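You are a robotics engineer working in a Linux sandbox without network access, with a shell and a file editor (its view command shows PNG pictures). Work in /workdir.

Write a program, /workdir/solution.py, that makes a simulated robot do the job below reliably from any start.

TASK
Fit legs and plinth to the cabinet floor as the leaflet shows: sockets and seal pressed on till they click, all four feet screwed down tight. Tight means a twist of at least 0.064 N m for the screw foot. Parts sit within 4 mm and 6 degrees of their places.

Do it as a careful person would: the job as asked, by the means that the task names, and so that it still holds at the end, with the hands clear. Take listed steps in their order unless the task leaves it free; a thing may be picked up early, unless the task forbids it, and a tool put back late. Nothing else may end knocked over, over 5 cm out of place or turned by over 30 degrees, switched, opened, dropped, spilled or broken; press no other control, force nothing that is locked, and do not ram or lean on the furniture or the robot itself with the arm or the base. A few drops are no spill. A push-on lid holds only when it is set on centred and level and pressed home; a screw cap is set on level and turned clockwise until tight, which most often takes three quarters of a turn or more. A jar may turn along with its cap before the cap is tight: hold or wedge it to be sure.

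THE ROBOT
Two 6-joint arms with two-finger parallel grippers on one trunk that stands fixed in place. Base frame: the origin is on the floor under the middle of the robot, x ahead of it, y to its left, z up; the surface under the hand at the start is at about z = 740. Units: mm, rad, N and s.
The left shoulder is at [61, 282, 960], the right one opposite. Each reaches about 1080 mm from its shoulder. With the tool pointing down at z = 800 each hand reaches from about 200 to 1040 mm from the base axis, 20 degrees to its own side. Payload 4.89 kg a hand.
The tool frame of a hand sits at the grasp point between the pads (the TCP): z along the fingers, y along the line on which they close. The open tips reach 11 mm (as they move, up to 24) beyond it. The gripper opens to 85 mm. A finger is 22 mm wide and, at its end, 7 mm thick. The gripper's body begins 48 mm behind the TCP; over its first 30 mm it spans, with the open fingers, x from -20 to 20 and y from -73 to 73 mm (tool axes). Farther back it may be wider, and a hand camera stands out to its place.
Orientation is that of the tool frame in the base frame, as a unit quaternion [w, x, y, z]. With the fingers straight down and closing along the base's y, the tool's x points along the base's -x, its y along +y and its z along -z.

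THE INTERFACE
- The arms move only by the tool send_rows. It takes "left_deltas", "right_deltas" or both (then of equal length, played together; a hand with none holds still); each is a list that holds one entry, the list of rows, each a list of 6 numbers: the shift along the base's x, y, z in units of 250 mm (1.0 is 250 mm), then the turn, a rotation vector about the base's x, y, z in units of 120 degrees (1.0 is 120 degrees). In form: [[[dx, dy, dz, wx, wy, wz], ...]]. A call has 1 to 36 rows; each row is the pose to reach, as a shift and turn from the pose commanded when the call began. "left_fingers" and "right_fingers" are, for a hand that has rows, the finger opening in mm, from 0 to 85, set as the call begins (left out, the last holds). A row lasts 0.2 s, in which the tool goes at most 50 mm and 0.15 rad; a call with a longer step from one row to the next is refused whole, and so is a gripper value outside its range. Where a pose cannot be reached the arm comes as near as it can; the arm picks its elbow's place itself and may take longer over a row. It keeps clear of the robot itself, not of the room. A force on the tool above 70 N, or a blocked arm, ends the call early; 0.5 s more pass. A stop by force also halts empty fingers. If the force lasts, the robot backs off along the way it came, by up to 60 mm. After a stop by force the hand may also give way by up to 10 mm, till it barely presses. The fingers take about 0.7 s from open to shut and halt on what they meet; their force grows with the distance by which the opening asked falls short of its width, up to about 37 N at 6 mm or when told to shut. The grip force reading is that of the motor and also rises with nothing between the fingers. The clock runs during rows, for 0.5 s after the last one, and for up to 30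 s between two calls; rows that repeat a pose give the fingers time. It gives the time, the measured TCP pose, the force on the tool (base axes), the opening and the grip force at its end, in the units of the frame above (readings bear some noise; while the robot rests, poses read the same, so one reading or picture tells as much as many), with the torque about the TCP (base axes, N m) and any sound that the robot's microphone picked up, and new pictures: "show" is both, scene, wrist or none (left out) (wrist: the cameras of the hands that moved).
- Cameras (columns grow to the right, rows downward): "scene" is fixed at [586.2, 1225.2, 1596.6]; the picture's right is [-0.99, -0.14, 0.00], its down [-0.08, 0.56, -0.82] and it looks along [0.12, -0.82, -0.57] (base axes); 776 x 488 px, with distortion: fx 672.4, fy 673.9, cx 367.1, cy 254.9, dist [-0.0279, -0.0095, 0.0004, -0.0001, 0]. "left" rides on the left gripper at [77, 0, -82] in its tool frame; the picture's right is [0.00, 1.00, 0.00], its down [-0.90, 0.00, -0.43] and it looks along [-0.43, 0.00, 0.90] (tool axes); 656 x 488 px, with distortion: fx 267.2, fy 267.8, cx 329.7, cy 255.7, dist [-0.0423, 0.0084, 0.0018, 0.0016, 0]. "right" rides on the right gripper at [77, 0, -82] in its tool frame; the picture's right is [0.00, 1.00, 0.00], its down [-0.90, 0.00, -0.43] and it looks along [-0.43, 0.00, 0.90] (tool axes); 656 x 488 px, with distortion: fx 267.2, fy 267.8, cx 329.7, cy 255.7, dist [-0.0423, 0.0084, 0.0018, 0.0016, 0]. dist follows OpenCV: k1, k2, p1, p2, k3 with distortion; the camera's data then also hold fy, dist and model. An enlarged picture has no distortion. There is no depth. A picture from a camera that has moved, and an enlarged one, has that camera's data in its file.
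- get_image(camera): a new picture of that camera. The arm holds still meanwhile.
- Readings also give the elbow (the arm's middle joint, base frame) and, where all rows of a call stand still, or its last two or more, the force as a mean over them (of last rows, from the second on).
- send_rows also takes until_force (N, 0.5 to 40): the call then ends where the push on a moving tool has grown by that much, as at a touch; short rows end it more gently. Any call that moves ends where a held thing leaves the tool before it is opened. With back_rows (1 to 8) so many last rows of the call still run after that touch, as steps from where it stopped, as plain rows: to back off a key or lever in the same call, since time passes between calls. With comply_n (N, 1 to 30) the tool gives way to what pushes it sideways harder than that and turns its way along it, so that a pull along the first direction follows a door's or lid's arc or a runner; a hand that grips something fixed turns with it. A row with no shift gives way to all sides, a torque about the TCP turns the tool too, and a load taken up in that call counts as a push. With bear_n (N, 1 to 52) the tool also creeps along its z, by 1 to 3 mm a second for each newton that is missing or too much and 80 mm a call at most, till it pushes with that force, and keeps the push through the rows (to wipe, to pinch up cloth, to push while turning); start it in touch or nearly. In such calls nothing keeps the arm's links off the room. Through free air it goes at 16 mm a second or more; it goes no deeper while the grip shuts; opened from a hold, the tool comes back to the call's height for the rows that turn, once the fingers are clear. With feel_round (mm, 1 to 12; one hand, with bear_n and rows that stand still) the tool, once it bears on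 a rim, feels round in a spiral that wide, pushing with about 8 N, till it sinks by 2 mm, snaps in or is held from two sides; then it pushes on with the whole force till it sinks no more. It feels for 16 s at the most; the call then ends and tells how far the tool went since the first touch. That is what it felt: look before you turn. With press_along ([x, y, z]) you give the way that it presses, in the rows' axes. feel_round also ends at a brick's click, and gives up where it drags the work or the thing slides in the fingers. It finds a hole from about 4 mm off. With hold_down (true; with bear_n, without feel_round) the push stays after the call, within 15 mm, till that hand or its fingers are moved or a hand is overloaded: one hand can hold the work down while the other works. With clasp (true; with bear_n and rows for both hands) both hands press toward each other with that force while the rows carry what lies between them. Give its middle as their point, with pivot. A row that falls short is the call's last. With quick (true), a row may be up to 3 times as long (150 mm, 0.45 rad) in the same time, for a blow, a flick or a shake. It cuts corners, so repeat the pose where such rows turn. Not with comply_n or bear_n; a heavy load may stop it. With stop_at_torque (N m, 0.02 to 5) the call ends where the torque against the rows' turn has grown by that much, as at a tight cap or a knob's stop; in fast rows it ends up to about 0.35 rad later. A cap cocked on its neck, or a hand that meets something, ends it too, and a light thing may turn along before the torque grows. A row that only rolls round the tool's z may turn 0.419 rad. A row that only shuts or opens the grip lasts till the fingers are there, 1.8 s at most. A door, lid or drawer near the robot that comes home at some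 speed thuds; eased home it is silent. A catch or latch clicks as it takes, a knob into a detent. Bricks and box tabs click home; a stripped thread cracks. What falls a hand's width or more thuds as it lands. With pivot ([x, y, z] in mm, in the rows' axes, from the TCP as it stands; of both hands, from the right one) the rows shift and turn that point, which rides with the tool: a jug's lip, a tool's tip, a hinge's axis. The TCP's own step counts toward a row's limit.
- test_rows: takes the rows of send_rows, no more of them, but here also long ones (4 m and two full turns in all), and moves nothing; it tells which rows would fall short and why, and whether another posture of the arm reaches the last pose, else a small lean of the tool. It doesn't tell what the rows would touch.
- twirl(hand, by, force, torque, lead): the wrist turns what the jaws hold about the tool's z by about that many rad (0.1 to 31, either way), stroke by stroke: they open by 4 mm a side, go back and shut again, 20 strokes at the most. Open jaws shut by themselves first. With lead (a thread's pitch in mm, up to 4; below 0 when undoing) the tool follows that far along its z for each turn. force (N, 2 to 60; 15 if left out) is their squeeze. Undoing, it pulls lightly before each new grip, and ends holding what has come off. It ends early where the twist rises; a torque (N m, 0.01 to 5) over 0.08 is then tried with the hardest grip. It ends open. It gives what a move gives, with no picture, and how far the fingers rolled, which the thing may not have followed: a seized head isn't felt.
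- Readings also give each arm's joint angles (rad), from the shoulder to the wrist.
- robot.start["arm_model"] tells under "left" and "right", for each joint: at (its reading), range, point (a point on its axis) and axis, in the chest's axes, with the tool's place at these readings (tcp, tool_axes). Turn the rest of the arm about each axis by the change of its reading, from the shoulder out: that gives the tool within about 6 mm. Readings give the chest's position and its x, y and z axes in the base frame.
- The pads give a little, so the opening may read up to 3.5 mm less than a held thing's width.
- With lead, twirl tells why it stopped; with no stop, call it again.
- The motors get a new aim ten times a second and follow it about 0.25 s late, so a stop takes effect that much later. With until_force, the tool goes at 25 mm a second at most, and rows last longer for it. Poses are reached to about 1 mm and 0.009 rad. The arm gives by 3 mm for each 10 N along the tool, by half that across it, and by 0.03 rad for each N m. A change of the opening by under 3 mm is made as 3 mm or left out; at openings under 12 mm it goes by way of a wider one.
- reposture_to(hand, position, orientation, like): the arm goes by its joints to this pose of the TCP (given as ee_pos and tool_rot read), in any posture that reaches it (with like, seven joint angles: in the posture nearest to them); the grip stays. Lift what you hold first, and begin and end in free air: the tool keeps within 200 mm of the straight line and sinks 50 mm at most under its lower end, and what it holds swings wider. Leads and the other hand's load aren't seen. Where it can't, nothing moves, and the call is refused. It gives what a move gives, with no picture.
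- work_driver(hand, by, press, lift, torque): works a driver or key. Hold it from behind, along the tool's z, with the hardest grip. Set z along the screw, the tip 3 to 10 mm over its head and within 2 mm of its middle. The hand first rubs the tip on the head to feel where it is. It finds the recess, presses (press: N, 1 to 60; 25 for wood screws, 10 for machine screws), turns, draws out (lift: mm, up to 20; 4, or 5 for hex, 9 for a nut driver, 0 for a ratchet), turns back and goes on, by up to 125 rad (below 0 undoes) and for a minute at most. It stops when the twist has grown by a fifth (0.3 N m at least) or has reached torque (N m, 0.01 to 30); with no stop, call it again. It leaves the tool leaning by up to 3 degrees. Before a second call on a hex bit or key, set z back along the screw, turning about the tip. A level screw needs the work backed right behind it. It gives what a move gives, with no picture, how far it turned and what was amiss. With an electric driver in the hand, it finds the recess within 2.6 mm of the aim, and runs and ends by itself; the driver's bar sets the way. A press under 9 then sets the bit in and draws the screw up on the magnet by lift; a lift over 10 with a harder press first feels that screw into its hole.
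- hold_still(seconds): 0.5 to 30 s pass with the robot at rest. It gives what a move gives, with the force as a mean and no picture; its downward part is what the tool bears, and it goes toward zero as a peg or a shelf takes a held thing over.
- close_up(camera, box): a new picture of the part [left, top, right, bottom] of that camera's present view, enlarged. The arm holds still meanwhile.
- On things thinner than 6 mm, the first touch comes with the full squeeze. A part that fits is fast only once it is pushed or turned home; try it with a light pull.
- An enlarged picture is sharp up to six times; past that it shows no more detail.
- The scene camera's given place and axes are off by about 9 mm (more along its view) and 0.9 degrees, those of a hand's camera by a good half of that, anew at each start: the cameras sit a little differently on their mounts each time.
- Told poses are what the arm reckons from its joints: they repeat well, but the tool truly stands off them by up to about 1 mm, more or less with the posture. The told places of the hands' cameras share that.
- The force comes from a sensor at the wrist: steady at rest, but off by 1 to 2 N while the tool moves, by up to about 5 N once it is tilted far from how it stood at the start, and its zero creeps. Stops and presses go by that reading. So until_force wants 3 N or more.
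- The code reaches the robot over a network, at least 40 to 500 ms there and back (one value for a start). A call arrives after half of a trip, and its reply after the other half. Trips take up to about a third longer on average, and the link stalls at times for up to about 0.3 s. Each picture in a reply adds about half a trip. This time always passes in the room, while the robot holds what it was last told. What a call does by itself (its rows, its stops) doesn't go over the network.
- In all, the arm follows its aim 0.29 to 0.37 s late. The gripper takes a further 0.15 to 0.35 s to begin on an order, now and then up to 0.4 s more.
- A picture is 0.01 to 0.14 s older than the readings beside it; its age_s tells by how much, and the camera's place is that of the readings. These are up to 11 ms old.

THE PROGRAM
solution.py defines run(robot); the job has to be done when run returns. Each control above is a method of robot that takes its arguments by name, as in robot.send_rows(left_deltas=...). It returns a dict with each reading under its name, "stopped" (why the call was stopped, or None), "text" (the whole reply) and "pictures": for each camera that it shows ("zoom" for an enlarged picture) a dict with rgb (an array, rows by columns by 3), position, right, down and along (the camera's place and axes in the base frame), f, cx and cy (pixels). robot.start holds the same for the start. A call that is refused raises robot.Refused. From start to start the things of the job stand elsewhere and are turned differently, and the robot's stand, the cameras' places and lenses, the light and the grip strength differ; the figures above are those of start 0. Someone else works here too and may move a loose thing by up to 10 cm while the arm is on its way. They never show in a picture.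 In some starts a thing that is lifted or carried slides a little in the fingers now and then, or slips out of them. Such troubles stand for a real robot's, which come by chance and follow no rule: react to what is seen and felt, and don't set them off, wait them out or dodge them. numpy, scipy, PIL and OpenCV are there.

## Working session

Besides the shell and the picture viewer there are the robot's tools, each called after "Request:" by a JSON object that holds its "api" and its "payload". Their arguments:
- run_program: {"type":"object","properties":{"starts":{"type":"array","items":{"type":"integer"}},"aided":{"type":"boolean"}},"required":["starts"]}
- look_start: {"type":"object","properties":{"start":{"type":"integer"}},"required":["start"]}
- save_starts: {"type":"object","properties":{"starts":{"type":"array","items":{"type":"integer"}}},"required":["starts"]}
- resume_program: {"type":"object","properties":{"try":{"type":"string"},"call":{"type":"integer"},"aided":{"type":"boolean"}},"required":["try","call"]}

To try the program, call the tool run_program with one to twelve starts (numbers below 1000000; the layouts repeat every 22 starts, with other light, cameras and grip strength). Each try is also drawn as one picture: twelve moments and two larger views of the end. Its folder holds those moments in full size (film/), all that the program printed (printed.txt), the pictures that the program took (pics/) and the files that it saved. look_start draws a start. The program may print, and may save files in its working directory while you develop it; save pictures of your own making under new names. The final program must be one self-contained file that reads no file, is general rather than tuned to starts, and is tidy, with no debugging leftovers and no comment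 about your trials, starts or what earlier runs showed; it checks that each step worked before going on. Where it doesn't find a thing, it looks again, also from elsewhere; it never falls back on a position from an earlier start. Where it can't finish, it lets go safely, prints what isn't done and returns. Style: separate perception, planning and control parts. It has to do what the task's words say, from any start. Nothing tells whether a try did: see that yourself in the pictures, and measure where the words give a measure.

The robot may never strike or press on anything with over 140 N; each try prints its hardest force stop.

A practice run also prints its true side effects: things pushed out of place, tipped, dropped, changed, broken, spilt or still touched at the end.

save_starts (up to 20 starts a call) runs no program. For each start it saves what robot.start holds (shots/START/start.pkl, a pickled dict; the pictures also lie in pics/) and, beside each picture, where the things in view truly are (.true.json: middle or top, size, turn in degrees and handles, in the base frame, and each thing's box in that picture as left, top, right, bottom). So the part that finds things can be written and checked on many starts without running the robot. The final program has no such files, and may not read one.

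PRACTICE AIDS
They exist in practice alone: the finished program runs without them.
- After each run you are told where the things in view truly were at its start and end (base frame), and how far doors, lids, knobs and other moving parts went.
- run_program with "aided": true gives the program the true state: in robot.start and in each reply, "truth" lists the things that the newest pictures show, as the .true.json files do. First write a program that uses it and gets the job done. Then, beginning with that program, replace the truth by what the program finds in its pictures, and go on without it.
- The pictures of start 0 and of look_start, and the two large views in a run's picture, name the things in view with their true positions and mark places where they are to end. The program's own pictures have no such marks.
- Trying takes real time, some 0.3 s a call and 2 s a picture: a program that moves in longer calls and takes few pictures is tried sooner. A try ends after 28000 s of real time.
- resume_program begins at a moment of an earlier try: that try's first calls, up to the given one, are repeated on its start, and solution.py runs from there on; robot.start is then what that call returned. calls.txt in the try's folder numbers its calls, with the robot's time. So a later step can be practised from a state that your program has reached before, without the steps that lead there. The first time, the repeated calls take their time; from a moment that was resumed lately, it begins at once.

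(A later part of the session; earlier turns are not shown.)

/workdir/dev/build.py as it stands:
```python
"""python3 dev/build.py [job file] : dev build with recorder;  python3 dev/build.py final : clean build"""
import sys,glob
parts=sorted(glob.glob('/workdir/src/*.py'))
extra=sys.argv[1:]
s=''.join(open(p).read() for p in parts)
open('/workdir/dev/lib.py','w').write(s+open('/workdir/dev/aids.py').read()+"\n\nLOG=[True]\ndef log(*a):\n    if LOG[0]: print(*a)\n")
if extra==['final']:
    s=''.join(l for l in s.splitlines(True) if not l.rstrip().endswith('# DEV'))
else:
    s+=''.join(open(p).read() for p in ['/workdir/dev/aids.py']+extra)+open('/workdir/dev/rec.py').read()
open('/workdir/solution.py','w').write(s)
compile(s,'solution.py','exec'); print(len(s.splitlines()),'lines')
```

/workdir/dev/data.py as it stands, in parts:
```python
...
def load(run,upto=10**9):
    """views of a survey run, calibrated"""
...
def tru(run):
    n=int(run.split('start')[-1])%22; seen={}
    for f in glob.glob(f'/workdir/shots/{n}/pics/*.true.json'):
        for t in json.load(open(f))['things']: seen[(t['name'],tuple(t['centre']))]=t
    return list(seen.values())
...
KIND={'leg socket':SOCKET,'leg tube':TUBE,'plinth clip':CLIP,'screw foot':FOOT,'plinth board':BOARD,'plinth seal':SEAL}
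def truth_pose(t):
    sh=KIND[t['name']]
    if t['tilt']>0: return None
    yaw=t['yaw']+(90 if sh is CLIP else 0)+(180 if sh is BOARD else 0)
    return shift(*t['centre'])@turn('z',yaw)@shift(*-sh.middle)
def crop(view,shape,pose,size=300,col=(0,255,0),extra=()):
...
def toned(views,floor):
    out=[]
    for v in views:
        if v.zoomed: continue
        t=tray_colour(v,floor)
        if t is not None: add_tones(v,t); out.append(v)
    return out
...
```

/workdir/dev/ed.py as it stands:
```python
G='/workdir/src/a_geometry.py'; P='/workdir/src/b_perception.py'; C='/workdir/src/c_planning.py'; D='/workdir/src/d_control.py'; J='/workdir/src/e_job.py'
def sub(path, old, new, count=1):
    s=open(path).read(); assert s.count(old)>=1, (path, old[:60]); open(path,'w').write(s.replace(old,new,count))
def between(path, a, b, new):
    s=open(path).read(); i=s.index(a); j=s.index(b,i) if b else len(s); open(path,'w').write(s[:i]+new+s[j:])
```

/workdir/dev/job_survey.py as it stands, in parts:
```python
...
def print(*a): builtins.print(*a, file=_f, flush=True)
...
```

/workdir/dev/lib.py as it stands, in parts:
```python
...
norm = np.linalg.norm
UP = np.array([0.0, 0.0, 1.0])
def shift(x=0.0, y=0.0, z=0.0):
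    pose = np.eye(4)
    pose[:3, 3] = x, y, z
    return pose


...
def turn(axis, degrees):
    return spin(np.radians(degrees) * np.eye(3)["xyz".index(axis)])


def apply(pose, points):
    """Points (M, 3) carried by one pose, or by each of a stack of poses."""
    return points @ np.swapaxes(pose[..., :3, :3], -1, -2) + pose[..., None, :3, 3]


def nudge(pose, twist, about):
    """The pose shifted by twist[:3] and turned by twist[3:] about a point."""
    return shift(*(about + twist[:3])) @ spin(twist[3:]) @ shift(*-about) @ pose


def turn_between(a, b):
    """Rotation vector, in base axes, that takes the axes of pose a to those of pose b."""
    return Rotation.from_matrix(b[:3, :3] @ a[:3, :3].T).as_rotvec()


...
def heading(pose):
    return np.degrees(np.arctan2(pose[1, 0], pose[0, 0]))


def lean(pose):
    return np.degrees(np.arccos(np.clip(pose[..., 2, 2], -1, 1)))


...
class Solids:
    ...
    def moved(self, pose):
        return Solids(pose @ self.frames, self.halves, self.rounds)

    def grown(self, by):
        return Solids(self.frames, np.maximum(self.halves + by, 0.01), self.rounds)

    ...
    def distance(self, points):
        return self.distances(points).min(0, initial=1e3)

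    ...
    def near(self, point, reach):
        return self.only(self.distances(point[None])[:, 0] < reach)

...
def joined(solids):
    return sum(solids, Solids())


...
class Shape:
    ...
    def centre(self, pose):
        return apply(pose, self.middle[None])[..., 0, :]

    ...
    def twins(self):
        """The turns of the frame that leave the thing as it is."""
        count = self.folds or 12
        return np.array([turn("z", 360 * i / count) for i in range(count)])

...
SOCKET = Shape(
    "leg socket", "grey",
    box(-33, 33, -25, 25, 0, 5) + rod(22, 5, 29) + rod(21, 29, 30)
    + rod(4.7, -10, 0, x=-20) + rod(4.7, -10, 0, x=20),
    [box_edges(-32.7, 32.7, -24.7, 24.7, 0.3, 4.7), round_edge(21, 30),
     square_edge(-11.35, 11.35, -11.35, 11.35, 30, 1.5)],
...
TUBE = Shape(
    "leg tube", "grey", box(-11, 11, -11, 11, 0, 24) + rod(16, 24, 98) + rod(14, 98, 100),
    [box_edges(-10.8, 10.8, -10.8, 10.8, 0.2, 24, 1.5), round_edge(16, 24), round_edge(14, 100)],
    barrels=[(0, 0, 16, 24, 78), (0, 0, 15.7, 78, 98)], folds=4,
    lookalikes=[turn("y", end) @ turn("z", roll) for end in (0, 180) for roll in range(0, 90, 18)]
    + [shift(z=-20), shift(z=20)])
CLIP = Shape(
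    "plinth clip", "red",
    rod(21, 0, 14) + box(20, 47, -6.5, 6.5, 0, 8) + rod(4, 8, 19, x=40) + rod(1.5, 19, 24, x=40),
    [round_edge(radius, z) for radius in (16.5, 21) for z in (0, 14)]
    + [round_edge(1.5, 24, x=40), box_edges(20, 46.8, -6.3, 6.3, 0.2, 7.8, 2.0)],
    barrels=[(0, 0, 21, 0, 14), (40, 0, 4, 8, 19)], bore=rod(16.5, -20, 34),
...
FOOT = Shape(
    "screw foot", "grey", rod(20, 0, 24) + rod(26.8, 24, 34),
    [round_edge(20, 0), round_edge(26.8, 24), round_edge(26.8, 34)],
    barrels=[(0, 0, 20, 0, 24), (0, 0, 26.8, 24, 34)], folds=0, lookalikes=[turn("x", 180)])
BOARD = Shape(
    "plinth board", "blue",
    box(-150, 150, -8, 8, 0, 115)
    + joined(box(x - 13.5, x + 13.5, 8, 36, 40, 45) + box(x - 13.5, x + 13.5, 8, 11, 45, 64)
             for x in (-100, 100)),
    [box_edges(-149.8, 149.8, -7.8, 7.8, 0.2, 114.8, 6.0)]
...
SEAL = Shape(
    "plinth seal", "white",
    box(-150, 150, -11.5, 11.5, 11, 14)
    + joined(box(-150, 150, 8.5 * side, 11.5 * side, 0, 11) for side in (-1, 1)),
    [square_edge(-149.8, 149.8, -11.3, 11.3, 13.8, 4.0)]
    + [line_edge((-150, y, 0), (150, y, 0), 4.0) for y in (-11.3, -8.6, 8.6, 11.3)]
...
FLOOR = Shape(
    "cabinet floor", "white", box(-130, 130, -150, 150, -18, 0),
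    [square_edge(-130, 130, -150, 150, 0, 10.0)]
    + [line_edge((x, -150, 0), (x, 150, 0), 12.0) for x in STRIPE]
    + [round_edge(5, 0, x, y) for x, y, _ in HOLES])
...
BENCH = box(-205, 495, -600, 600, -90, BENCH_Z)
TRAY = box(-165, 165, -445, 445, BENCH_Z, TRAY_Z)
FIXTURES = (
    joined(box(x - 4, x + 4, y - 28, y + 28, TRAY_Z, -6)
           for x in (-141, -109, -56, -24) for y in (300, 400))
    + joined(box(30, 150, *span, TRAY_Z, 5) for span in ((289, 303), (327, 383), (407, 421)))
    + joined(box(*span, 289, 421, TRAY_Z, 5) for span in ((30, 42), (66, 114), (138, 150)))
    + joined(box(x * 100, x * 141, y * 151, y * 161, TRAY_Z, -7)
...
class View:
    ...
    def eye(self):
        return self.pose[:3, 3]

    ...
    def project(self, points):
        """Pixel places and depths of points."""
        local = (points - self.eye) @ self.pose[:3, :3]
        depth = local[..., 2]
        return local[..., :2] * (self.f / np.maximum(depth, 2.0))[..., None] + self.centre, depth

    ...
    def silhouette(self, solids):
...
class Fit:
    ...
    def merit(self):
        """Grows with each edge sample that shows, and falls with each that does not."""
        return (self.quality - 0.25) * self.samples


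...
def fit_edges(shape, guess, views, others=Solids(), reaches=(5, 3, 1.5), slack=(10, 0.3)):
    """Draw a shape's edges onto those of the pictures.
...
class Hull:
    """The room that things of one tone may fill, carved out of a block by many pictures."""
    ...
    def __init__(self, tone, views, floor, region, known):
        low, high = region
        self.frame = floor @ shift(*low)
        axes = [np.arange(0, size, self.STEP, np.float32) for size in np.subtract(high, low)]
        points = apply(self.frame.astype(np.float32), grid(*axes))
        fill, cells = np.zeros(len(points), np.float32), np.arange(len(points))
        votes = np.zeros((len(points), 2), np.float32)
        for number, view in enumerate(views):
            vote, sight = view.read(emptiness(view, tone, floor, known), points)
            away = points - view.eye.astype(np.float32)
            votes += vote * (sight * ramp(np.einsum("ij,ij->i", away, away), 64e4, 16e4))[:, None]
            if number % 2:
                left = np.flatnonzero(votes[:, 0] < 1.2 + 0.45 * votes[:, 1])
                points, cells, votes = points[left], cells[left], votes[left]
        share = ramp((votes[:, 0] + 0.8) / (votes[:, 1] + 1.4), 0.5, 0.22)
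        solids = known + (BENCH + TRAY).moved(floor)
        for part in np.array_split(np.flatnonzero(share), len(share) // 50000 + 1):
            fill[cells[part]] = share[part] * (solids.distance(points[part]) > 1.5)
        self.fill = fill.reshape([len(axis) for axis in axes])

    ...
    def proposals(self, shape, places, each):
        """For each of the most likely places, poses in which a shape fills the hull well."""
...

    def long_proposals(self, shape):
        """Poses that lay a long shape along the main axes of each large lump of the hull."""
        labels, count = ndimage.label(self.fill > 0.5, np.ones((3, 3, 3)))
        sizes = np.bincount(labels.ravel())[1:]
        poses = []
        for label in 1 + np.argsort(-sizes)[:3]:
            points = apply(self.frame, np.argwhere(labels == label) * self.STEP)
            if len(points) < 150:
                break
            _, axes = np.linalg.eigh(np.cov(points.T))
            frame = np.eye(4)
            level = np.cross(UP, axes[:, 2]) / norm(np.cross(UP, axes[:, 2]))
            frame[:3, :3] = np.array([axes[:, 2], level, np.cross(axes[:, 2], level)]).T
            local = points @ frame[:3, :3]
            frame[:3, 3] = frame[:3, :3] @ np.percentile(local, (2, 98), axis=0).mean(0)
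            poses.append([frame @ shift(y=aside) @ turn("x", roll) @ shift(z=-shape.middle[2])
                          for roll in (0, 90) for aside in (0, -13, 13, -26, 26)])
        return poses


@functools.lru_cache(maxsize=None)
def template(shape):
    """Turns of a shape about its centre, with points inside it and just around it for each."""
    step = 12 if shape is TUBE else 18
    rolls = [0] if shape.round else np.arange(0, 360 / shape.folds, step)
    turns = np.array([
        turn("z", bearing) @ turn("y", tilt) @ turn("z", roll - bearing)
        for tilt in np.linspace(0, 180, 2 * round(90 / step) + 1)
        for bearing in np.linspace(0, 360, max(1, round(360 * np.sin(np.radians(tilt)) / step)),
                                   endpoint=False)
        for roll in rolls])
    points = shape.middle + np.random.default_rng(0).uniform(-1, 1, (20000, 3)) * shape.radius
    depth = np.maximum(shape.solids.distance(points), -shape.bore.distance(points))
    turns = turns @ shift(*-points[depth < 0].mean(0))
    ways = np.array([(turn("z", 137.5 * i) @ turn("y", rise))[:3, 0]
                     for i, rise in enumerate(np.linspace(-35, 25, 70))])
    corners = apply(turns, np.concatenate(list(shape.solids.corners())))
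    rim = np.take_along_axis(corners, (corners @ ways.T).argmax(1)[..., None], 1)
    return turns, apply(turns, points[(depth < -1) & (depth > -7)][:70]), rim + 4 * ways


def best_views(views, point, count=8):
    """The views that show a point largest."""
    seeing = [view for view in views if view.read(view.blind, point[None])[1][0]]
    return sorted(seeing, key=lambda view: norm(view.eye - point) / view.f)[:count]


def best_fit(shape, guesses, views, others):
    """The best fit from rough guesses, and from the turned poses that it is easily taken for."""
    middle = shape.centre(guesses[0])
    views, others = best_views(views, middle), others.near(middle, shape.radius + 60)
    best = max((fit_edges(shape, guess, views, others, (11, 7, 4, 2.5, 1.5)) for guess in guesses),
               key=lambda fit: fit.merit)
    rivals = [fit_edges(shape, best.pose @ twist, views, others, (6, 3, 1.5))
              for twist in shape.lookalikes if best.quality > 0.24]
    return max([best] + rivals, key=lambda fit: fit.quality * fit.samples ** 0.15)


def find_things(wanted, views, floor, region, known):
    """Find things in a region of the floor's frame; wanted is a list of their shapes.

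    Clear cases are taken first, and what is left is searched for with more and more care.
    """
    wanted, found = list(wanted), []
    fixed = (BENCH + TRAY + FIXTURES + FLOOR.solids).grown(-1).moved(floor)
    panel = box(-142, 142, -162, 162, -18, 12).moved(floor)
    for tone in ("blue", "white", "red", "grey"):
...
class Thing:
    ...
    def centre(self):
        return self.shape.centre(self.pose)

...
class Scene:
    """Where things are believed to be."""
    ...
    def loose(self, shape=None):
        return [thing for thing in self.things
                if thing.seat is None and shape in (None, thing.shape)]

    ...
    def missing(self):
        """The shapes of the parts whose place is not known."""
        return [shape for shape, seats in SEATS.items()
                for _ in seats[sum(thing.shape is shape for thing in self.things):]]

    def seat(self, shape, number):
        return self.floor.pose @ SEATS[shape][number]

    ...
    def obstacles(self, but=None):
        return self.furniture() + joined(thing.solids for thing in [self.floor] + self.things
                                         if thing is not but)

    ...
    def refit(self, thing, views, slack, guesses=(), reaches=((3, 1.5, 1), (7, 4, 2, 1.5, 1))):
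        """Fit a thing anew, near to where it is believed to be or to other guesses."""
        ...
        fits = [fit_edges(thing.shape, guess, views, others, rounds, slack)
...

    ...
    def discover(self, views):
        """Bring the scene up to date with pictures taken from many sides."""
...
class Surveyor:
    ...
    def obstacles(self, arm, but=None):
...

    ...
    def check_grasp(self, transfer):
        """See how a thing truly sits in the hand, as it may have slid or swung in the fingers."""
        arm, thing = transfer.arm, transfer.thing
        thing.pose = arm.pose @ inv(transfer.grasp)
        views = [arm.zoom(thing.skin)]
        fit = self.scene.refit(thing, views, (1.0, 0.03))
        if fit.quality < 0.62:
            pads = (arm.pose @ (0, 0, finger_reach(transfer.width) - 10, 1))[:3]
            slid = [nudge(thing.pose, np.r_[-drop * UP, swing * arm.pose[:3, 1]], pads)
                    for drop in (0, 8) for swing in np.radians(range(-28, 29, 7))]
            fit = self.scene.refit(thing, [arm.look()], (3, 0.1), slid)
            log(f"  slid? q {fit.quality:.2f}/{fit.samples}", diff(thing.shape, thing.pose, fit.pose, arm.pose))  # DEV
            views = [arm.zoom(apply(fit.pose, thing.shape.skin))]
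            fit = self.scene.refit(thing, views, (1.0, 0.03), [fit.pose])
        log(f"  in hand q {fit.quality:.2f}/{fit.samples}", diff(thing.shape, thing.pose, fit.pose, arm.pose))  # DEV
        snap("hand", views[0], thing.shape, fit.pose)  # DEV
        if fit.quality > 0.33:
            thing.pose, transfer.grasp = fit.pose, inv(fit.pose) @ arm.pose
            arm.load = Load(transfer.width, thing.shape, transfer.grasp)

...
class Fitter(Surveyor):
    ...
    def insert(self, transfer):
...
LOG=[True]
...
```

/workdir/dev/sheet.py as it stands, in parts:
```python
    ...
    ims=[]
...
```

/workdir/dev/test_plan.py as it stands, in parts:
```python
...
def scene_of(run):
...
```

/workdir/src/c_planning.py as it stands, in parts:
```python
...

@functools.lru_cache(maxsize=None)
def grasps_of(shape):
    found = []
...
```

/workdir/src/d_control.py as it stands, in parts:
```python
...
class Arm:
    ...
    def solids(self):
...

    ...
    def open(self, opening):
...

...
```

```bash
cd /workdir/dev && cat > /tmp/t1.py <<'E'
import sys; sys.path.insert(0,'/workdir/dev')
from data import *
run='/workdir/runs/015_start28'
views,floor,truth,R=load(run,420)
sc=Scene(floor); sc.discover([v for v in views if not v.zoomed and v.n<60])
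print(sc.missing())
for shape in (SOCKET,TUBE,CLIP,FOOT):
    for k in range(2):
        t=sc.loose(shape)[0]; t.pose=sc.seat(shape,k); t.seat=k
sc.things=[t for t in sc.things if t.shape is not BOARD and not (t.seat is None and t.shape in(SOCKET,TUBE,FOOT))]
mine=[v for v in views if not v.zoomed and 363<v.n<374]
print([v.n for v in mine])
mine=toned(mine,floor)
known=joined(t.solids for t in [sc.leaflet,*sc.things])
pickle.dump((mine,floor,known),open('/tmp/fallen.pkl','wb'))
E
python3 /tmp/t1.py | tail -3; cat > /tmp/t2.py <<'E'
import sys; sys.path.insert(0,'/workdir/dev')
from data import *
mine,floor,known=pickle.load(open('/tmp/fallen.pkl','rb'))
h=Hull('blue',mine,floor,Scene.REGION,known)
labels,count=ndimage.label(h.fill>0.5,np.ones((3,3,3))); sizes=np.bincount(labels.ravel())[1:]; print(np.sort(sizes)[::-1][:5])
P=apply(h.frame,np.argwhere(labels==1+sizes.argmax())*4.); print(P.mean(0),P.min(0),P.max(0),np.linalg.eigh(np.cov(P.T)))
fixed=(BENCH+TRAY+FIXTURES+FLOOR.solids).grown(-1).moved(floor)
for g in h.proposals(BOARD,1,1):
    for p in g:
        f=fit_edges(BOARD,p,mine,known+fixed,(11,7,4,2.5,1.5)); print(BOARD.centre(p),lean(p).round(),'->',BOARD.centre(f.pose),lean(f.pose).round(),round(f.quality,2),f.samples)
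    f=best_fit(BOARD,g,mine,known+fixed); print('best',BOARD.centre(f.pose),lean(f.pose).round(),round(f.quality,2))
E
python3 /tmp/t2.py
```

```text
  found leg tube [849.3 454.3 801.4] lean 0 q 0.64
[]
[364, 366, 368, 370, 372]
[41082   350   316   280    77]
[992.29 162.82 796.9 ] [897.82  -2.02 743.16] [1086.07  318.05  895.16] EighResult(eigenvalues=array([ 385.95, 2189.43, 5572.72]), eigenvectors=array([[ 0.7 ,  0.71,  0.09],
       [-0.06, -0.07,  1.  ],
       [ 0.71, -0.7 , -0.01]]))
[977.65 163.84 811.36] 0.0 -> [979.62 158.26 802.5 ] 7.0 0.14 1992
[990.6  162.73 811.36] 0.0 -> [999.61 163.84 799.57] 5.0 0.24 2063
[964.69 164.95 811.36] 0.0 -> [961.34 164.13 810.84] 11.0 0.12 1833
[1003.55  161.62  811.36] 0.0 -> [1000.91  165.3   816.51] 8.0 0.19 2357
[951.74 166.06 811.36] 0.0 -> [947.61 166.13 820.51] 9.0 0.17 1688
[991.6  162.73 825.36] 90.0 -> [998.87 156.88 809.48] 93.0 0.22 1798
[1004.56  161.61  825.36] 90.0 -> [1005.83  158.8   823.85] 83.0 0.16 1939
[978.65 163.84 825.36] 90.0 -> [978.32 160.16 829.17] 99.0 0.17 1759
[1017.51  160.5   825.36] 90.0 -> [1002.94  155.29  833.4 ] 94.0 0.15 1924
[965.7  164.95 825.36] 90.0 -> [957.74 160.25 831.92] 90.0 0.15 1587
best [999.61 163.84 799.57] 5.0 0.24
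[835.3  474.52 834.64] 32.0 -> [831.04 471.54 832.57] 35.0 0.12 811
[848.07 472.09 834.64] 32.0 -> [850.01 473.33 837.1 ] 32.0 0.11 877
[822.53 476.96 834.64] 32.0 -> [822.55 473.48 828.15] 38.0 0.12 677
[860.84 469.66 834.64] 32.0 -> [862.89 466.47 839.89] 33.0 0.13 875
[809.76 479.39 834.64] 32.0 -> [812.18 473.59 828.08] 32.0 0.15 586
[850.45 479.21 846.5 ] 90.0 -> [848.12 489.42 846.09] 90.0 0.18 642
[863.22 476.77 846.5 ] 90.0 -> [857.96 481.82 852.22] 93.0 0.15 585
[837.68 481.64 846.5 ] 90.0 -> [841.98 491.24 845.99] 89.0 0.15 592
[875.99 474.34 846.5 ] 90.0 -> [883.83 478.86 843.57] 86.0 0.18 717
[824.91 484.07 846.5 ] 90.0 -> [822.28 488.36 849.67] 82.0 0.12 553
best [882.71 474.97 846.3 ] 86.0 0.23
[1102.05  366.1   815.75] 5.0 -> [1106.41  366.92  811.37] 9.0 0.1 2003
[1114.13  361.28  815.75] 5.0 -> [1121.78  364.27  808.41] 10.0 0.11 2027
[1089.97  370.91  815.75] 5.0 -> [1089.56  371.03  816.04] 3.0 0.11 2162
[1126.2   356.47  815.75] 5.0 -> [1138.82  358.76  795.31] 7.0 0.13 1038
[1077.9   375.72  815.75] 5.0 -> [1080.57  375.91  816.7 ] 4.0 0.13 2151
[1114.61  359.79  829.7 ] 90.0 -> [1115.81  366.43  829.71] 94.0 0.13 1578
[1126.68  354.97  829.7 ] 90.0 -> [1127.8   351.67  828.3 ] 81.0 0.11 1576
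[1102.53  364.6   829.7 ] 90.0 -> [1109.39  369.68  828.69] 82.0 0.12 1542
[1138.76  350.16  829.7 ] 90.0 -> [1140.23  354.5   823.49] 95.0 0.11 1453
[1090.46  369.42  829.7 ] 90.0 -> [1096.07  369.67  828.15] 79.0 0.11 1675
best [1134.41  361.    802.76] 5.0 0.12
```

```bash
cd /workdir/dev && python3 - <<'E'
from ed import *
sub(P,'''        self.frame = floor @ shift(*low)
''','''        self.frame, self.tone, self.views, self.known = floor @ shift(*low), tone, views, known
''')
between(P,'    def long_proposals(','@functools.lru_cache(maxsize=None)\ndef template','''    def long_proposals(self, shape):
        """Poses that lay a long shape along each large lump of the hull, and over its colour."""
        labels, count = ndimage.label(self.fill > 0.5, np.ones((3, 3, 3)))
        sizes = np.bincount(labels.ravel())[1:]
        poses = []
        for label in 1 + np.argsort(-sizes)[:3]:
            points = apply(self.frame, np.argwhere(labels == label) * self.STEP)
            if len(points) < 150:
                break
            _, axes = np.linalg.eigh(np.cov(points.T))
            frame = np.eye(4)
            level = np.cross(UP, axes[:, 2]) / norm(np.cross(UP, axes[:, 2]))
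            frame[:3, :3] = np.array([axes[:, 2], level, np.cross(axes[:, 2], level)]).T
            local = points @ frame[:3, :3]
            frame[:3, 3] = frame[:3, :3] @ np.percentile(local, (2, 98), axis=0).mean(0)
            laid = [frame @ shift(y=aside) @ turn("x", roll) @ shift(z=-shape.middle[2])
                    for aside in (0, -13, 13) for roll in (0, 90)]
            views = best_views(self.views, frame[:3, 3])
            poses.append(laid + [fit_colour(shape, guess, views, self.known) for guess in laid[:2]])
        return poses


def fit_colour(shape, guess, views, known):
    """Move a shape until its main body covers as much of its colour as it can, and little else."""
    corners, gains = next(shape.solids.corners()), []
    for view in views:
        colour = view.tones[shape.tone]
        gain = colour - (1 - colour) * ~(view.blind | view.silhouette(known))
        gains.append(cv2.resize(gain, None, fx=0.5, fy=0.5, interpolation=cv2.INTER_AREA))

    def cover(pose):
        total = 0.0
        for view, gain in zip(views, gains):
            pixels = view.project(apply(pose, corners))[0].clip(-2e3, 2e3)
            outline = cv2.convexHull(np.rint(pixels * 4 - 2).astype(np.int32))
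            mask = cv2.fillConvexPoly(np.zeros(gain.shape, np.uint8), outline, 1, shift=3)
            total += cv2.mean(gain, mask)[0] * cv2.countNonZero(mask)
        return total

    best = cover(guess), guess
    moves = np.r_[np.eye(6), -np.eye(6)] * (1, 1, 1, 1 / 60, 1 / 150, 1 / 150)
    for step in np.repeat((16, 8, 4, 2), 5):
        for move in step * moves:
            pose = best[1] @ nudge(np.eye(4), move, corners.mean(0))
            best = max(best, (cover(pose), pose), key=lambda pair: pair[0])
    return best[1]


''')
E
python3 build.py >/dev/null; time python3 /tmp/t2.py | head -9
```

```text
[41082   350   316   280    77]
[992.29 162.82 796.9 ] [897.82  -2.02 743.16] [1086.07  318.05  895.16] EighResult(eigenvalues=array([ 385.95, 2189.43, 5572.72]), eigenvectors=array([[ 0.7 ,  0.71,  0.09],
       [-0.06, -0.07,  1.  ],
       [ 0.71, -0.7 , -0.01]]))
[977.65 163.84 811.36] 0.0 -> [979.62 158.26 802.5 ] 7.0 0.14 1992
[991.6  162.73 825.36] 90.0 -> [998.87 156.88 809.48] 93.0 0.22 1798
[990.6  162.73 811.36] 0.0 -> [999.61 163.84 799.57] 5.0 0.24 2063
[1004.56  161.61  825.36] 90.0 -> [1005.83  158.8   823.85] 83.0 0.16 1939
[964.69 164.95 811.36] 0.0 -> [961.34 164.13 810.84] 11.0 0.12 1833
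real	0m9.402s
user	0m9.717s
sys	0m0.243s
```

```bash
cd /workdir/dev && python3 /tmp/t2.py | sed -n '10,14p'
```

```text
[978.65 163.84 825.36] 90.0 -> [978.32 160.16 829.17] 99.0 0.17 1759
[979.18 160.7  799.16] 22.0 -> [977.72 157.01 801.72] 20.0 0.14 1946
[1016.7   159.13  781.59] 105.0 -> [1013.22  161.73  779.81] 106.0 0.72 1691
best [1005.3   161.69  753.24] 106.0 0.81
[835.3  474.52 834.64] 32.0 -> [831.04 471.54 832.57] 35.0 0.12 811
```

```bash
cd /workdir/dev && cat > /tmp/t3.py <<'E'
import sys; sys.path.insert(0,'/workdir/dev')
from data import *
mine,floor,known=pickle.load(open('/tmp/fallen.pkl','rb'))
h=Hull('blue',mine,floor,Scene.REGION,known)
fixed=(BENCH+TRAY+FIXTURES+FLOOR.solids).grown(-1).moved(floor)
p=h.proposals(BOARD,1,1)[0][-1]
f=fit_edges(BOARD,p,mine,known+fixed,(11,7,4,2.5,1.5)); ims=[]
for tw in [np.eye(4)]+BOARD.lookalikes:
    g=fit_edges(BOARD,f.pose@tw,mine,known+fixed,(6,3,1.5)); print(BOARD.centre(g.pose),lean(g.pose).round(),round(g.quality,2),g.samples,round(g.merit),(known+fixed).distance(apply(g.pose,BOARD.skin)).min().round(1))
    ims.append(crop(mine[2],BOARD,g.pose,400))
cv2.imwrite('/tmp/a.jpg',np.hstack(ims))
E
python3 /tmp/t3.py
```

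```text
[1013.22  161.73  779.82] 106.0 0.72 1691 792 -4.0
[1005.3   161.69  753.24] 106.0 0.81 829 468 -5.6
[1013.4   161.75  779.93] 74.0 0.38 2275 294 -4.1
[1005.3   161.69  753.24] 74.0 0.81 829 468 -14.1
```

View /tmp/a.jpg

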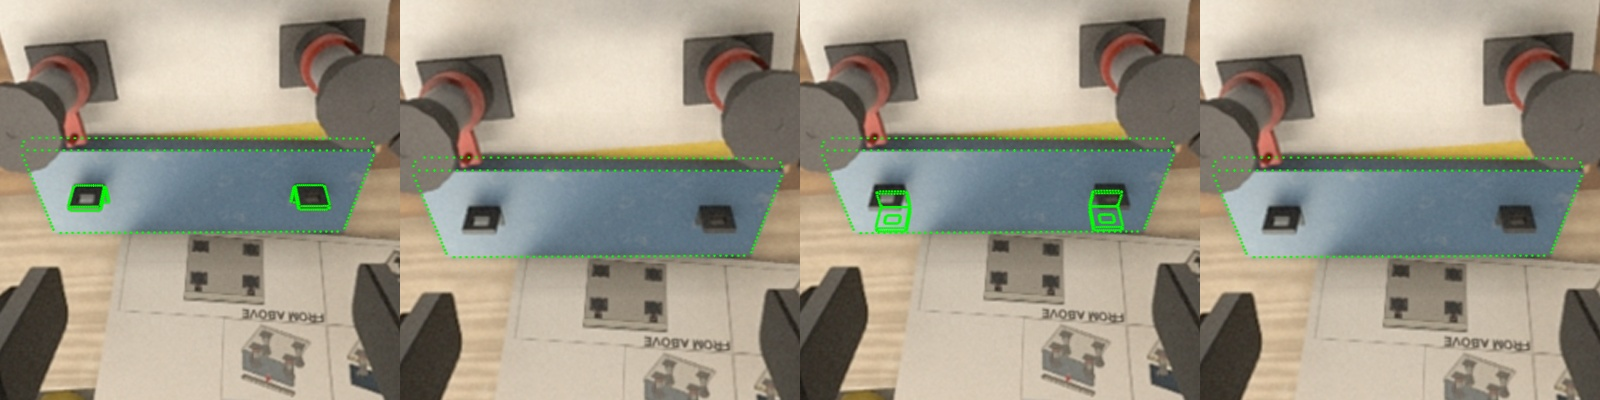

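```bash
cd /workdir && ls dev runs | tr '\n' ' '; echo; cat dev/test_find*.py 2>/dev/null | head -50
```

```text
dev: aids.py base.py build.py cal1.py cam.py corr0.npy data.py dbg1.py dbg2.py dbg3.py dbg4.py dbg5.py dbg6.py dbg7.py dbg8.py ed.py job_front.py job_survey.py kin.py lib.py listtruth.py meas.py mock.py paths24.pkl rec.py replay.py sheet.py test_find.py test_plan.py  runs: 002_start1 004_start0 005_start0 006_start0 007_start0 008_start0 009_start0 010_start0 011_start0 012_start0 012_start14 012_start3 013_start22 013_start23 013_start24 013_start25 013_start26 013_start27 013_start28 013_start29 013_start30 013_start31 013_start35 013_start36 014_start22 014_start23 014_start24 014_start31 015_start22 015_start23 015_start28 015_start31 
import sys; sys.path.insert(0,'/workdir/dev')
from data import *
WANT=[SOCKET,TUBE,FOOT]*4+[CLIP,CLIP,BOARD,SEAL]
for run in sys.argv[1:]:
    views,floor,truth,R=load(run); truth=tru(run); vs=toned(views,floor); t0=time.time()
    L=find_leaflet(vs,floor)
    found=find_things(WANT,vs,floor,((-215,-600,-30),(330,600,110)),LEAFLET.solids.moved(L))
    out=[]; bad=[]; used=set()
    for t in truth:
        if t['name'] not in KIND: continue
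        sh=KIND[t['name']]; c=[(norm(sh.centre(f.pose)-t['centre']),i) for i,(s,f) in enumerate(found) if s is sh]
        d,i=min(c,default=(999,-1))
        if d>4: bad.append(f"MISS {t['name']} {t['centre']} t{t['tilt']} d{d:.0f}"); continue
        f=found[i][1]; used.add(i); p=truth_pose(t); e=abs(lean(f.pose)-t['tilt']) if p is None else min(np.degrees(norm(turn_between(p@w,f.pose))) for w in sh.twins()) if sh is not FOOT else lean(f.pose)
        out.append(f"{sh.name.split()[1][:2]}{f.quality*100:.0f}"+(f"(e{e:.0f})" if e>4 else ''))
    print(run[-7:],'%.0fs'%(time.time()-t0),' '.join(sorted(out)),bad,[(s.name,s.centre(f.pose).round(),round(f.quality,2)) for i,(s,f) in enumerate(found) if i not in used],flush=True)
    pickle.dump([(s.name,f.pose) for s,f in found],open(run+'/found.pkl','wb'))
```

```bash
cd /workdir/dev && python3 - <<'E'
from ed import *
sub(P,'''        return (self.quality - 0.25) * self.samples
''','''        return (self.quality - 0.25) * self.samples
''')
sub(P,'return max([best] + rivals, key=lambda fit: fit.quality * fit.samples ** 0.15)','return max([best] + rivals, key=lambda fit: fit.quality * fit.samples ** 0.25)')
E
python3 build.py; cat > test_find.py <<'E'
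"""re-discover the things of logged first surveys and compare with the truth files"""
import sys; sys.path.insert(0,'/workdir/dev')
from data import *
lib.LOG[0]=False
for run in sys.argv[1:]:
    views,floor,truth,R=load(run,75); truth=tru(run); t0=time.time(); sc=Scene(floor); sc.discover([v for v in views if not v.zoomed]); bad=[]
    for t in truth:
        if t['name'] not in KIND: continue
        sh=KIND[t['name']]; d,th=min([(norm(x.centre-t['centre']),x) for x in sc.things if x.shape is sh],default=(999,None),key=lambda a:a[0])
        if d>4: bad.append(f"MISS {t['name']} {t['centre']} t{t['tilt']} d{d:.0f}"); continue
        p=truth_pose(t); e=abs(lean(th.pose)-t['tilt']) if p is None else min(np.degrees(norm(turn_between(p@w,th.pose))) for w in sh.twins()) if sh is not FOOT else lean(th.pose)
        if e>4: bad.append(f"{sh.name} e{e:.0f}")
    print(run[-11:],'%.0fs'%(time.time()-t0),len(sc.things),bad,flush=True)
E
cd ..; export OMP_NUM_THREADS=1; (python3 dev/test_find.py runs/013_start2[2-7] > /tmp/f1.txt 2>&1 &) ; python3 dev/test_find.py runs/013_start2[89] runs/013_start3* > /tmp/f2.txt 2>&1; sleep 20; cat /tmp/f1.txt /tmp/f2.txt
```

```text
2262 lines
013_start22 19s 16 []
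013_start23 19s 16 ['leg tube e8']
013_start24 20s 16 []
013_start25 19s 16 []
013_start26 28s 16 []
013_start27 17s 16 []
013_start28 32s 16 ['MISS plinth seal [845.0, -185.0, 766.0] t0 d6']
013_start29 17s 16 []
013_start30 27s 16 []
013_start31 19s 16 []
013_start35 15s 16 []
013_start36 30s 16 []
```

```bash
cd /workdir && cat > /tmp/t4.py <<'E'
import sys; sys.path.insert(0,'/workdir/dev')
from test_plan import *
for run in ('runs/013_start23','runs/013_start28'):
    old=scene_of(run); views,floor,truth,R=load(run,75); print(len(R.log),len(views)); sc=Scene(floor); sc.discover([v for v in views if not v.zoomed])
    for t in sc.things:
        o=min([x for x in old.things if x.shape is t.shape],key=lambda x:norm(x.centre-t.centre))
        if t.shape in(TUBE,SEAL): print(t.shape.name,t.centre.round(1),round(float(lean(t.pose)),1),round(heading(t.pose)%90,1),'old',o.centre.round(1),round(float(lean(o.pose)),1),round(heading(o.pose)%90,1))
    print([(t['centre'],t['yaw'],t['tilt']) for t in tru(run) if t['name'] in('leg tube','plinth seal')])
E
python3 /tmp/t4.py
```

```text
69 33
plinth seal [ 795.3 -286.1  765.7] 2.2 89.9 old [ 795.3 -286.1  765.7] 2.3 89.9
leg tube [641.3 285.8 801.2] 0.1 25.1 old [641.4 285.8 801.2] 0.0 24.9
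leg tube [758.4 327.6 800.8] 0.2 88.3 old [758.4 327.6 800.8] 0.2 88.4
leg tube [971.7 575.6 754.8] 88.9 83.0 old [971.7 575.6 754.8] 88.9 83.0
leg tube [921.3 463.7 803.5] 0.2 7.7 old [921.3 463.7 803.5] 0.2 7.7
[([641.0, 287.0, 802.0], -66.0, 0), ([921.0, 465.0, 805.0], -90.0, 0), ([758.0, 329.0, 802.0], -91.0, 0), ([972.0, 577.0, 756.0], 173.0, 90), ([795.0, -285.0, 766.0], 0.0, 0)]
57 27
plinth seal [ 844.8 -186.   771.5] 38.1 0.0 old [ 844.8 -186.   771.5] 38.1 0.0
leg tube [802.5 608.2 801.6] 0.1 16.0 old [802.5 608.2 801.6] 0.1 16.0
leg tube [844.4 504.2 801.5] 0.2 13.6 old [844.4 504.2 801.5] 0.2 13.6
leg tube [849.5 454.3 801.2] 0.0 81.6 old [849.5 454.3 801.2] 0.0 81.6
leg tube [876.5 366.2 801.5] 0.0 12.8 old [876.5 366.2 801.5] 0.0 12.8
[([849.0, 454.0, 802.0], -8.0, 0), ([876.0, 366.0, 802.0], -167.0, 0), ([802.0, 608.0, 802.0], -74.0, 0), ([844.0, 504.0, 802.0], 101.0, 0), ([845.0, -185.0, 766.0], 0.0, 0)]
```

```bash
cd /workdir && for s in 22 23 28 31; do grep -A9 "^leg tube" runs/015_start$s/dev.txt | grep -E "^leg tube|in hand|touch|feel|wiggle" | cut -c1-110; done; cat > /tmp/t5.py <<'E'
import sys; sys.path.insert(0,'/workdir/dev')
from test_plan import *
import glob
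for run in sorted(glob.glob('runs/013_start*')):
    old=scene_of(run); views,floor,truth,R=load(run,75); t=old.loose(SEAL)[0]; vs=best_views([v for v in views if not v.zoomed],t.centre); oth=old.obstacles(t).near(t.centre,210).grown(-1)
    out=[]
    a=fit_edges(SEAL,t.pose,vs,oth,(3,1.5)); out.append(f'free lean {lean(a.pose):.0f} q{a.quality:.2f}/{a.samples} z{SEAL.centre(a.pose)[2]:.1f} |')
    for roll in (0,90,180,270):
        g=shift(*t.centre[:2],766)@turn('z',heading(t.pose))@turn('x',roll)@shift(*-SEAL.middle)
        a=fit_edges(SEAL,g,vs,oth,(6,3,1.5),(10,10,10,.01,.01,.3)); out.append(f'q{a.quality:.2f}/{a.samples} z{SEAL.centre(a.pose)[2]:.1f}')
    print(run[-2:],*out,flush=True)
E
python3 /tmp/t5.py
```

```text
leg tube 0 [243 s]: left from [807. 232. 801.] tilt 20 cost 0.6 
  in hand q 0.78/123 d[-0.3  0.1  0.2] r[0.1 0.1 0.2]
  touch h 0.5 [-0.2  0.1] [-0.3 -0.9  1.2]
leg tube 1 [283 s]: left from [929. 188. 800.] tilt 10 cost 0.2 
  in hand q 0.74/169 d[-0.1 -0.1  0.2] r[-0.3 -0.2 -0.2]
  touch h -0.1 [ 0.1 -0.1] [-0.  -0.1  3. ]
leg tube 0 [221 s]: right from [642. 285. 801.] tilt 10 cost 0.1 
  in hand q 0.73/141 d[-0.2  0.4  0.2] r[-0.  -0.1 -0.6]
  touch h 21.6 [0.5 0.1] [0.2 0.9 0.9]
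  feel h 2.2 [0.9 3.2] [-1.2  0.8  6.4]
leg tube 1 [284 s]: left from [921. 464. 803.] tilt 0 cost 0.0 
  in hand q 0.73/146 d[-0.4 -0.4 -0.2] r[-0.6 -0.3  3.7]
  touch h 20.9 [-0.  -0.1] [-0.5  0.8  1.1]
  feel h 20.4 [-2.6 -0.1] [1.1 0.9 8. ]
leg tube 0 [188 s]: left from [876. 366. 802.] tilt 10 cost 0.1 
  in hand q 0.78/140 d[0.4 0.6 0.2] r[-0.4 -0.2  0. ]
  touch h 0.0 [-0.3  0.2] [-0.4  0.5  1. ]
leg tube 1 [226 s]: left from [802. 608. 802.] tilt 0 cost 0.0 
  in hand q 0.75/137 d[ 0.6  0.6 -0.1] r[ 0.4 -0.  -0.6]
  touch h 20.3 [-0.2  0.3] [ 0.5 -0.  -0.4]
leg tube 0 [220 s]: left from [940. 158. 801.] tilt 30 cost 1.3 
  in hand q 0.74/160 d[-0.5 -0.1  0.4] r[-0.2  0.3 -0.4]
  touch h -0.4 [ 0.7 -0.3] [0.8 0.7 1.1]
leg tube 1 [262 s]: left from [828. 481. 755.] tilt 20 cost 3.3 
  in hand q 0.78/158 d[ 0.5 -0.9  0.6] r[-0.4  0.  -1.8]
  touch h 0.3 [0.  0.2] [-0.2  0.4  3.7]
22 free lean 3 q0.78/1576 z766.5 | q0.78/1575 z766.4 q0.31/1979 z764.4 q0.48/2586 z766.2 q0.51/2359 z763.5
23 free lean 2 q0.79/1569 z765.7 | q0.79/1568 z765.6 q0.44/1879 z761.8 q0.49/2571 z765.5 q0.52/2369 z762.7
24 free lean 3 q0.74/1583 z765.4 | q0.73/1582 z765.3 q0.30/1893 z762.6 q0.46/2597 z765.2 q0.50/2372 z762.5
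25 free lean 2 q0.76/1556 z765.5 | q0.76/1556 z765.4 q0.42/1898 z761.9 q0.47/2541 z765.3 q0.52/2337 z761.2
26 free lean 3 q0.78/1529 z766.1 | q0.77/1529 z766.1 q0.44/1818 z761.8 q0.47/2513 z765.9 q0.47/2290 z763.1
27 free lean 2 q0.79/1591 z763.7 | q0.78/1591 z763.7 q0.31/1880 z761.2 q0.49/2609 z763.5 q0.50/2038 z760.4
28 free lean 38 q0.63/2332 z771.5 | q0.79/1771 z766.1 q0.45/2011 z762.1 q0.51/2951 z766.0 q0.47/2645 z762.7
29 free lean 3 q0.76/1549 z765.6 | q0.75/1549 z765.6 q0.44/1680 z761.3 q0.47/2538 z765.5 q0.50/2325 z762.6
30 free lean 3 q0.73/1584 z765.3 | q0.72/1584 z765.3 q0.45/1727 z761.0 q0.44/2584 z765.1 q0.48/2275 z761.9
31 free lean 3 q0.77/1553 z766.2 | q0.77/1554 z766.1 q0.42/1903 z761.9 q0.47/2555 z765.9 q0.49/2296 z761.9
35 free lean 3 q0.79/1521 z765.9 | q0.78/1521 z765.9 q0.32/1923 z763.1 q0.48/2528 z765.8 q0.49/2244 z761.9
36 free lean 3 q0.79/1579 z765.5 | q0.78/1579 z765.5 q0.48/1531 z761.5 q0.49/2583 z765.3 q0.53/2376 z762.8
```

```bash
cd /workdir/dev && python3 - <<'E'
from ed import *
between(P,'def best_fit(','def find_things(','''def levelled(shape, pose):
    """The pose turned about its middle, till the axis that is most nearly upright is quite so."""
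    axis = pose[:3, np.abs(pose[2, :3]).argmax()]
    righting = Rotation.align_vectors(UP, axis * np.sign(axis[2]))[0].as_rotvec()
    return nudge(pose, np.r_[0, 0, 0, righting], shape.centre(pose))


def best_fit(shape, guesses, views, others):
    """The best fit from rough guesses, and from the turned poses that it is easily taken for."""
    middle, rounds = shape.centre(guesses[0]), (11, 7, 4, 2.5, 1.5)
    views, others = best_views(views, middle), others.near(middle, shape.radius + 60)
    best = max((fit_edges(shape, guess, views, others, rounds) for guess in guesses),
               key=lambda fit: fit.merit)
    if best.quality < 0.24:
        return best
    level = fit_edges(shape, levelled(shape, best.pose), views, others, rounds[1:],
                      (10, 10, 10, 0.005, 0.005, 0.3))
    best = max(best, level, key=lambda fit: fit.merit)
    rivals = [fit_edges(shape, best.pose @ twist, views, others, (6, 3, 1.5))
              for twist in shape.lookalikes]
    return max([best] + rivals, key=lambda fit: fit.quality * fit.samples ** 0.25)


''')
sub(J,'''        fit = self.scene.refit(thing, views, (1.0, 0.03))
        if fit.quality < 0.62:''','''        slack = (1, 1, 1, 0.03, 0.03, 0.3 if thing.shape.round else 0.03)
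        rolled = [thing.pose @ turn("z", roll) for roll in (-30, -15, 15, 30) if thing.shape is TUBE]
        fit = self.scene.refit(thing, views, slack, rolled)
        if fit.quality < 0.62:''')
sub(J,'''            fit = self.scene.refit(thing, views, (1.0, 0.03), [fit.pose])''','''            fit = self.scene.refit(thing, views, slack, [fit.pose])''')
E
python3 build.py; cd ..;  export OMP_NUM_THREADS=1; (python3 dev/test_find.py runs/013_start2[2-7] > /tmp/f1.txt 2>&1 &) ; python3 dev/test_find.py runs/013_start2[89] runs/013_start3* > /tmp/f2.txt 2>&1; sleep 15; cat /tmp/f1.txt /tmp/f2.txt
```

```text
2276 lines
013_start22 17s 16 []
013_start23 17s 16 ['leg tube e8']
013_start24 19s 16 []
013_start25 20s 16 []
013_start26 27s 16 []
013_start27 17s 16 []
013_start28 29s 16 ['MISS plinth seal [845.0, -185.0, 766.0] t0 d6']
013_start29 16s 16 []
013_start30 27s 16 []
013_start31 18s 16 []
013_start35 16s 16 []
013_start36 29s 16 []
```

```bash
cd /workdir; export OMP_NUM_THREADS=1; (python3 dev/mock.py runs/013_start2[2-7] > /tmp/f1.txt 2>&1 &) ; python3 dev/mock.py runs/013_start2[89] runs/013_start3* > /tmp/f2.txt 2>&1; sleep 25; cat /tmp/f1.txt /tmp/f2.txt
```

```text
start22 [795. -31.] cpu 17s sim 878s [] cr0:0 cl0:0 cr0:0 cl0:0 tl20:1 tl10:0 tl60:6 tl75:8 cr10:4 cr10:8 fr0:0 ^r0 fr10:0 ^l0 fr0:0 ^r0 fr0:0 ^l0 v85 v85 or20x-22:1 sr30x4:2 v92 ^r9
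start23 [795.  69.] cpu 22s sim 962s [] cl0:0 cl0:0 cl0:0 cl0:0 tr10:0 tl0:0 tl0:0 tl75:9 cl10:4 cr40:10>0 cl0:4 fr0:0 ^r0 fl0:0 ^l0 fr0:0 ^r0 fr10:0 ^l0 v88 v85 or30x-43:4 sl40x27:4 v88 ^l6
start24 [795. 169.] cpu 18s sim 1018s [] cl0:0 cl0:0 cl0:0 cl0:0 tl0:0 tl0:0 tl75:9 v64 tl105:14>90 tl60:6 cl0:3 cr50:12>0 cl0:3 fl0:0 ^l0 fl0:0 ^l0 fr0:0 ^l0 fl20:1 ^l0 or20x-2:6>0 v85 v85 ol0x0:0 sl20x1:2 v80 ^l0
start25 [795.  70.] cpu 33s sim 1048s [] cl0:0 cl0:0 cl0:0 cl20:2 tl10:0 tl0:0 tl10:0 tl105:12>90 tl40:5 cl10:4 cr30:10>0 cl0:3 fr0:0 ^r0 fl0:0 ^l0 fr0:0 ^r0 fr105:8>74 fl20:2 ^l0 v85 v88 or30x-23:3 sl40x27:4 ^l6
start26 [795. -29.] cpu 15s sim 938s [] cr0:0 cl0:0 cl0:0 cl0:0 tl20:1 tl0:0 tl0:0 tl105:13>90 tl50:5 cr0:4 cl0:4 fr0:0 ^r0 fr10:0 ^l0 fr0:0 ^r0 fr0:0 ^l0 v85 v85 or20x-22:1 sr30x4:2 v90 ^r9
start27 [795. -29.] cpu 19s sim 1003s [] cr0:0 cl0:0 cl0:0 cl10:1 tl20:3 tl40:4 tl105:13>90 tl50:5 tl105:15>90 tl50:5 cr0:4 cl0:4 fr0:0 ^r0 fl10:0 ^l0 fr0:0 ^r0 fr0:0 ^l0 v85 v85 or20x-22:1 sr30x4:3 v84 ^r9
start28 [845. 170.] cpu 28s sim 951s [] cl0:0 cl0:0 cl0:0 cl10:1 tl10:0 tl0:0 tl0:0 tl0:0 cl10:4 cr20:11>0 cl0:4 fl10:0 ^l1 fl0:0 ^l0 fl0:0 ^l0 fl10:0 ^l0 or30x-23:8>0 v85 v85 ol40x4:2 sl50x53:12 v14 ^l9
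start29 [795.  70.] cpu 16s sim 1016s [] cl0:0 cl0:0 cl0:0 cl0:0 tl10:0 tl0:0 tl60:6 tl120:13>90 tl40:5 cl10:4 cr60:14>0 cl0:3 fr0:0 ^r0 fl0:0 ^l0 fr0:0 ^r0 fr10:0 ^l0 v85 v88 or30x-23:3 sl40x27:4 ^l6
start30 [794.  70.] cpu 24s sim 1081s [] cl0:0 cl0:0 cl0:0 cl0:0 tl10:0 tl30:4 tl105:13>90 tl60:6 tl120:14>90 tl60:6 cl10:4 cr60:14>0 cl0:3 fr0:0 ^r0 fl0:0 ^l0 fr0:0 ^r0 fr0:0 ^l0 v85 v88 or20x-22:7 sr40x27:4 ^l6
start31 [846. -30.] cpu 10s sim 877s [] cr20:2 cl0:0 cl0:0 cl0:0 tl30:1 tl20:1 tl20:3 tl75:8 cr20:4 cl10:4 fr10:0 ^r0 fr20:1 ^l1 fr0:0 ^r0 fr0:0 ^l0 v85 v88 or30x-23:6 sr50x50:7 v14 ^r20
start35 [795. -30.] cpu 12s sim 895s [] cr10:1 cl0:0 cl0:0 cl10:1 tr0:0 tl0:0 tl0:0 tl60:6 cr0:3 cl20:5 fr0:0 ^r0 fr10:0 ^l0 fr0:0 ^r0 fr0:0 ^l0 v85 v85 or20x-22:1 sr30x4:2 v91 ^r9
start36 [795.  69.] cpu 41s sim 981s [] cr0:0 cl0:0 cl0:0 cl30:4 tl10:0 tl0:0 tl0:0 tl50:5 cl10:4 cr0:10>0 cl0:3 fr0:0 ^r0 fl0:0 ^l0 fl0:0 ^r0 fr90:7>74 fl10:1 ^l0 v88 v85 or30x-43:4 sl40x27:4 ^l6
```

```bash
cd /workdir/dev && python3 - <<'E'
from ed import *
between(P,'def best_fit(','def find_things(','''def best_fit(shape, guesses, views, others):
    """The best fit from rough guesses, and from the turned poses that it is easily taken for."""
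    middle, rounds = shape.centre(guesses[0]), (11, 7, 4, 2.5, 1.5)
    views, others = best_views(views, middle), others.near(middle, shape.radius + 60)
    best = max((fit_edges(shape, guess, views, others, rounds) for guess in guesses),
               key=lambda fit: fit.merit)
    if best.quality < 0.24:
        return best
    rivals = [best] + [fit_edges(shape, best.pose @ twist, views, others, (6, 3, 1.5))
                       for twist in shape.lookalikes]
    rivals += [fit_edges(shape, levelled(shape, fit.pose), views, others, rounds[1:],
                         (10, 10, 10, 0.005, 0.005, 0.3))
               for fit in sorted(rivals, key=lambda fit: -fit.merit)[:4]]
    return max(rivals, key=lambda fit: fit.quality * fit.samples ** 0.25)


''')
E
python3 build.py; cd ..;  export OMP_NUM_THREADS=1; (python3 dev/test_find.py runs/013_start2[2-7] > /tmp/f1.txt 2>&1 &) ; python3 dev/test_find.py runs/013_start2[89] runs/013_start3* > /tmp/f2.txt 2>&1; sleep 15; cat /tmp/f1.txt /tmp/f2.txt
```

```text
2276 lines
013_start22 18s 16 []
013_start23 19s 16 ['leg tube e9']
013_start24 21s 16 []
013_start25 23s 16 []
013_start26 30s 16 []
013_start27 19s 16 []
013_start28 32s 16 []
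013_start29 17s 16 []
013_start30 29s 16 []
013_start31 21s 16 []
013_start35 19s 16 []
013_start36 31s 16 []
```

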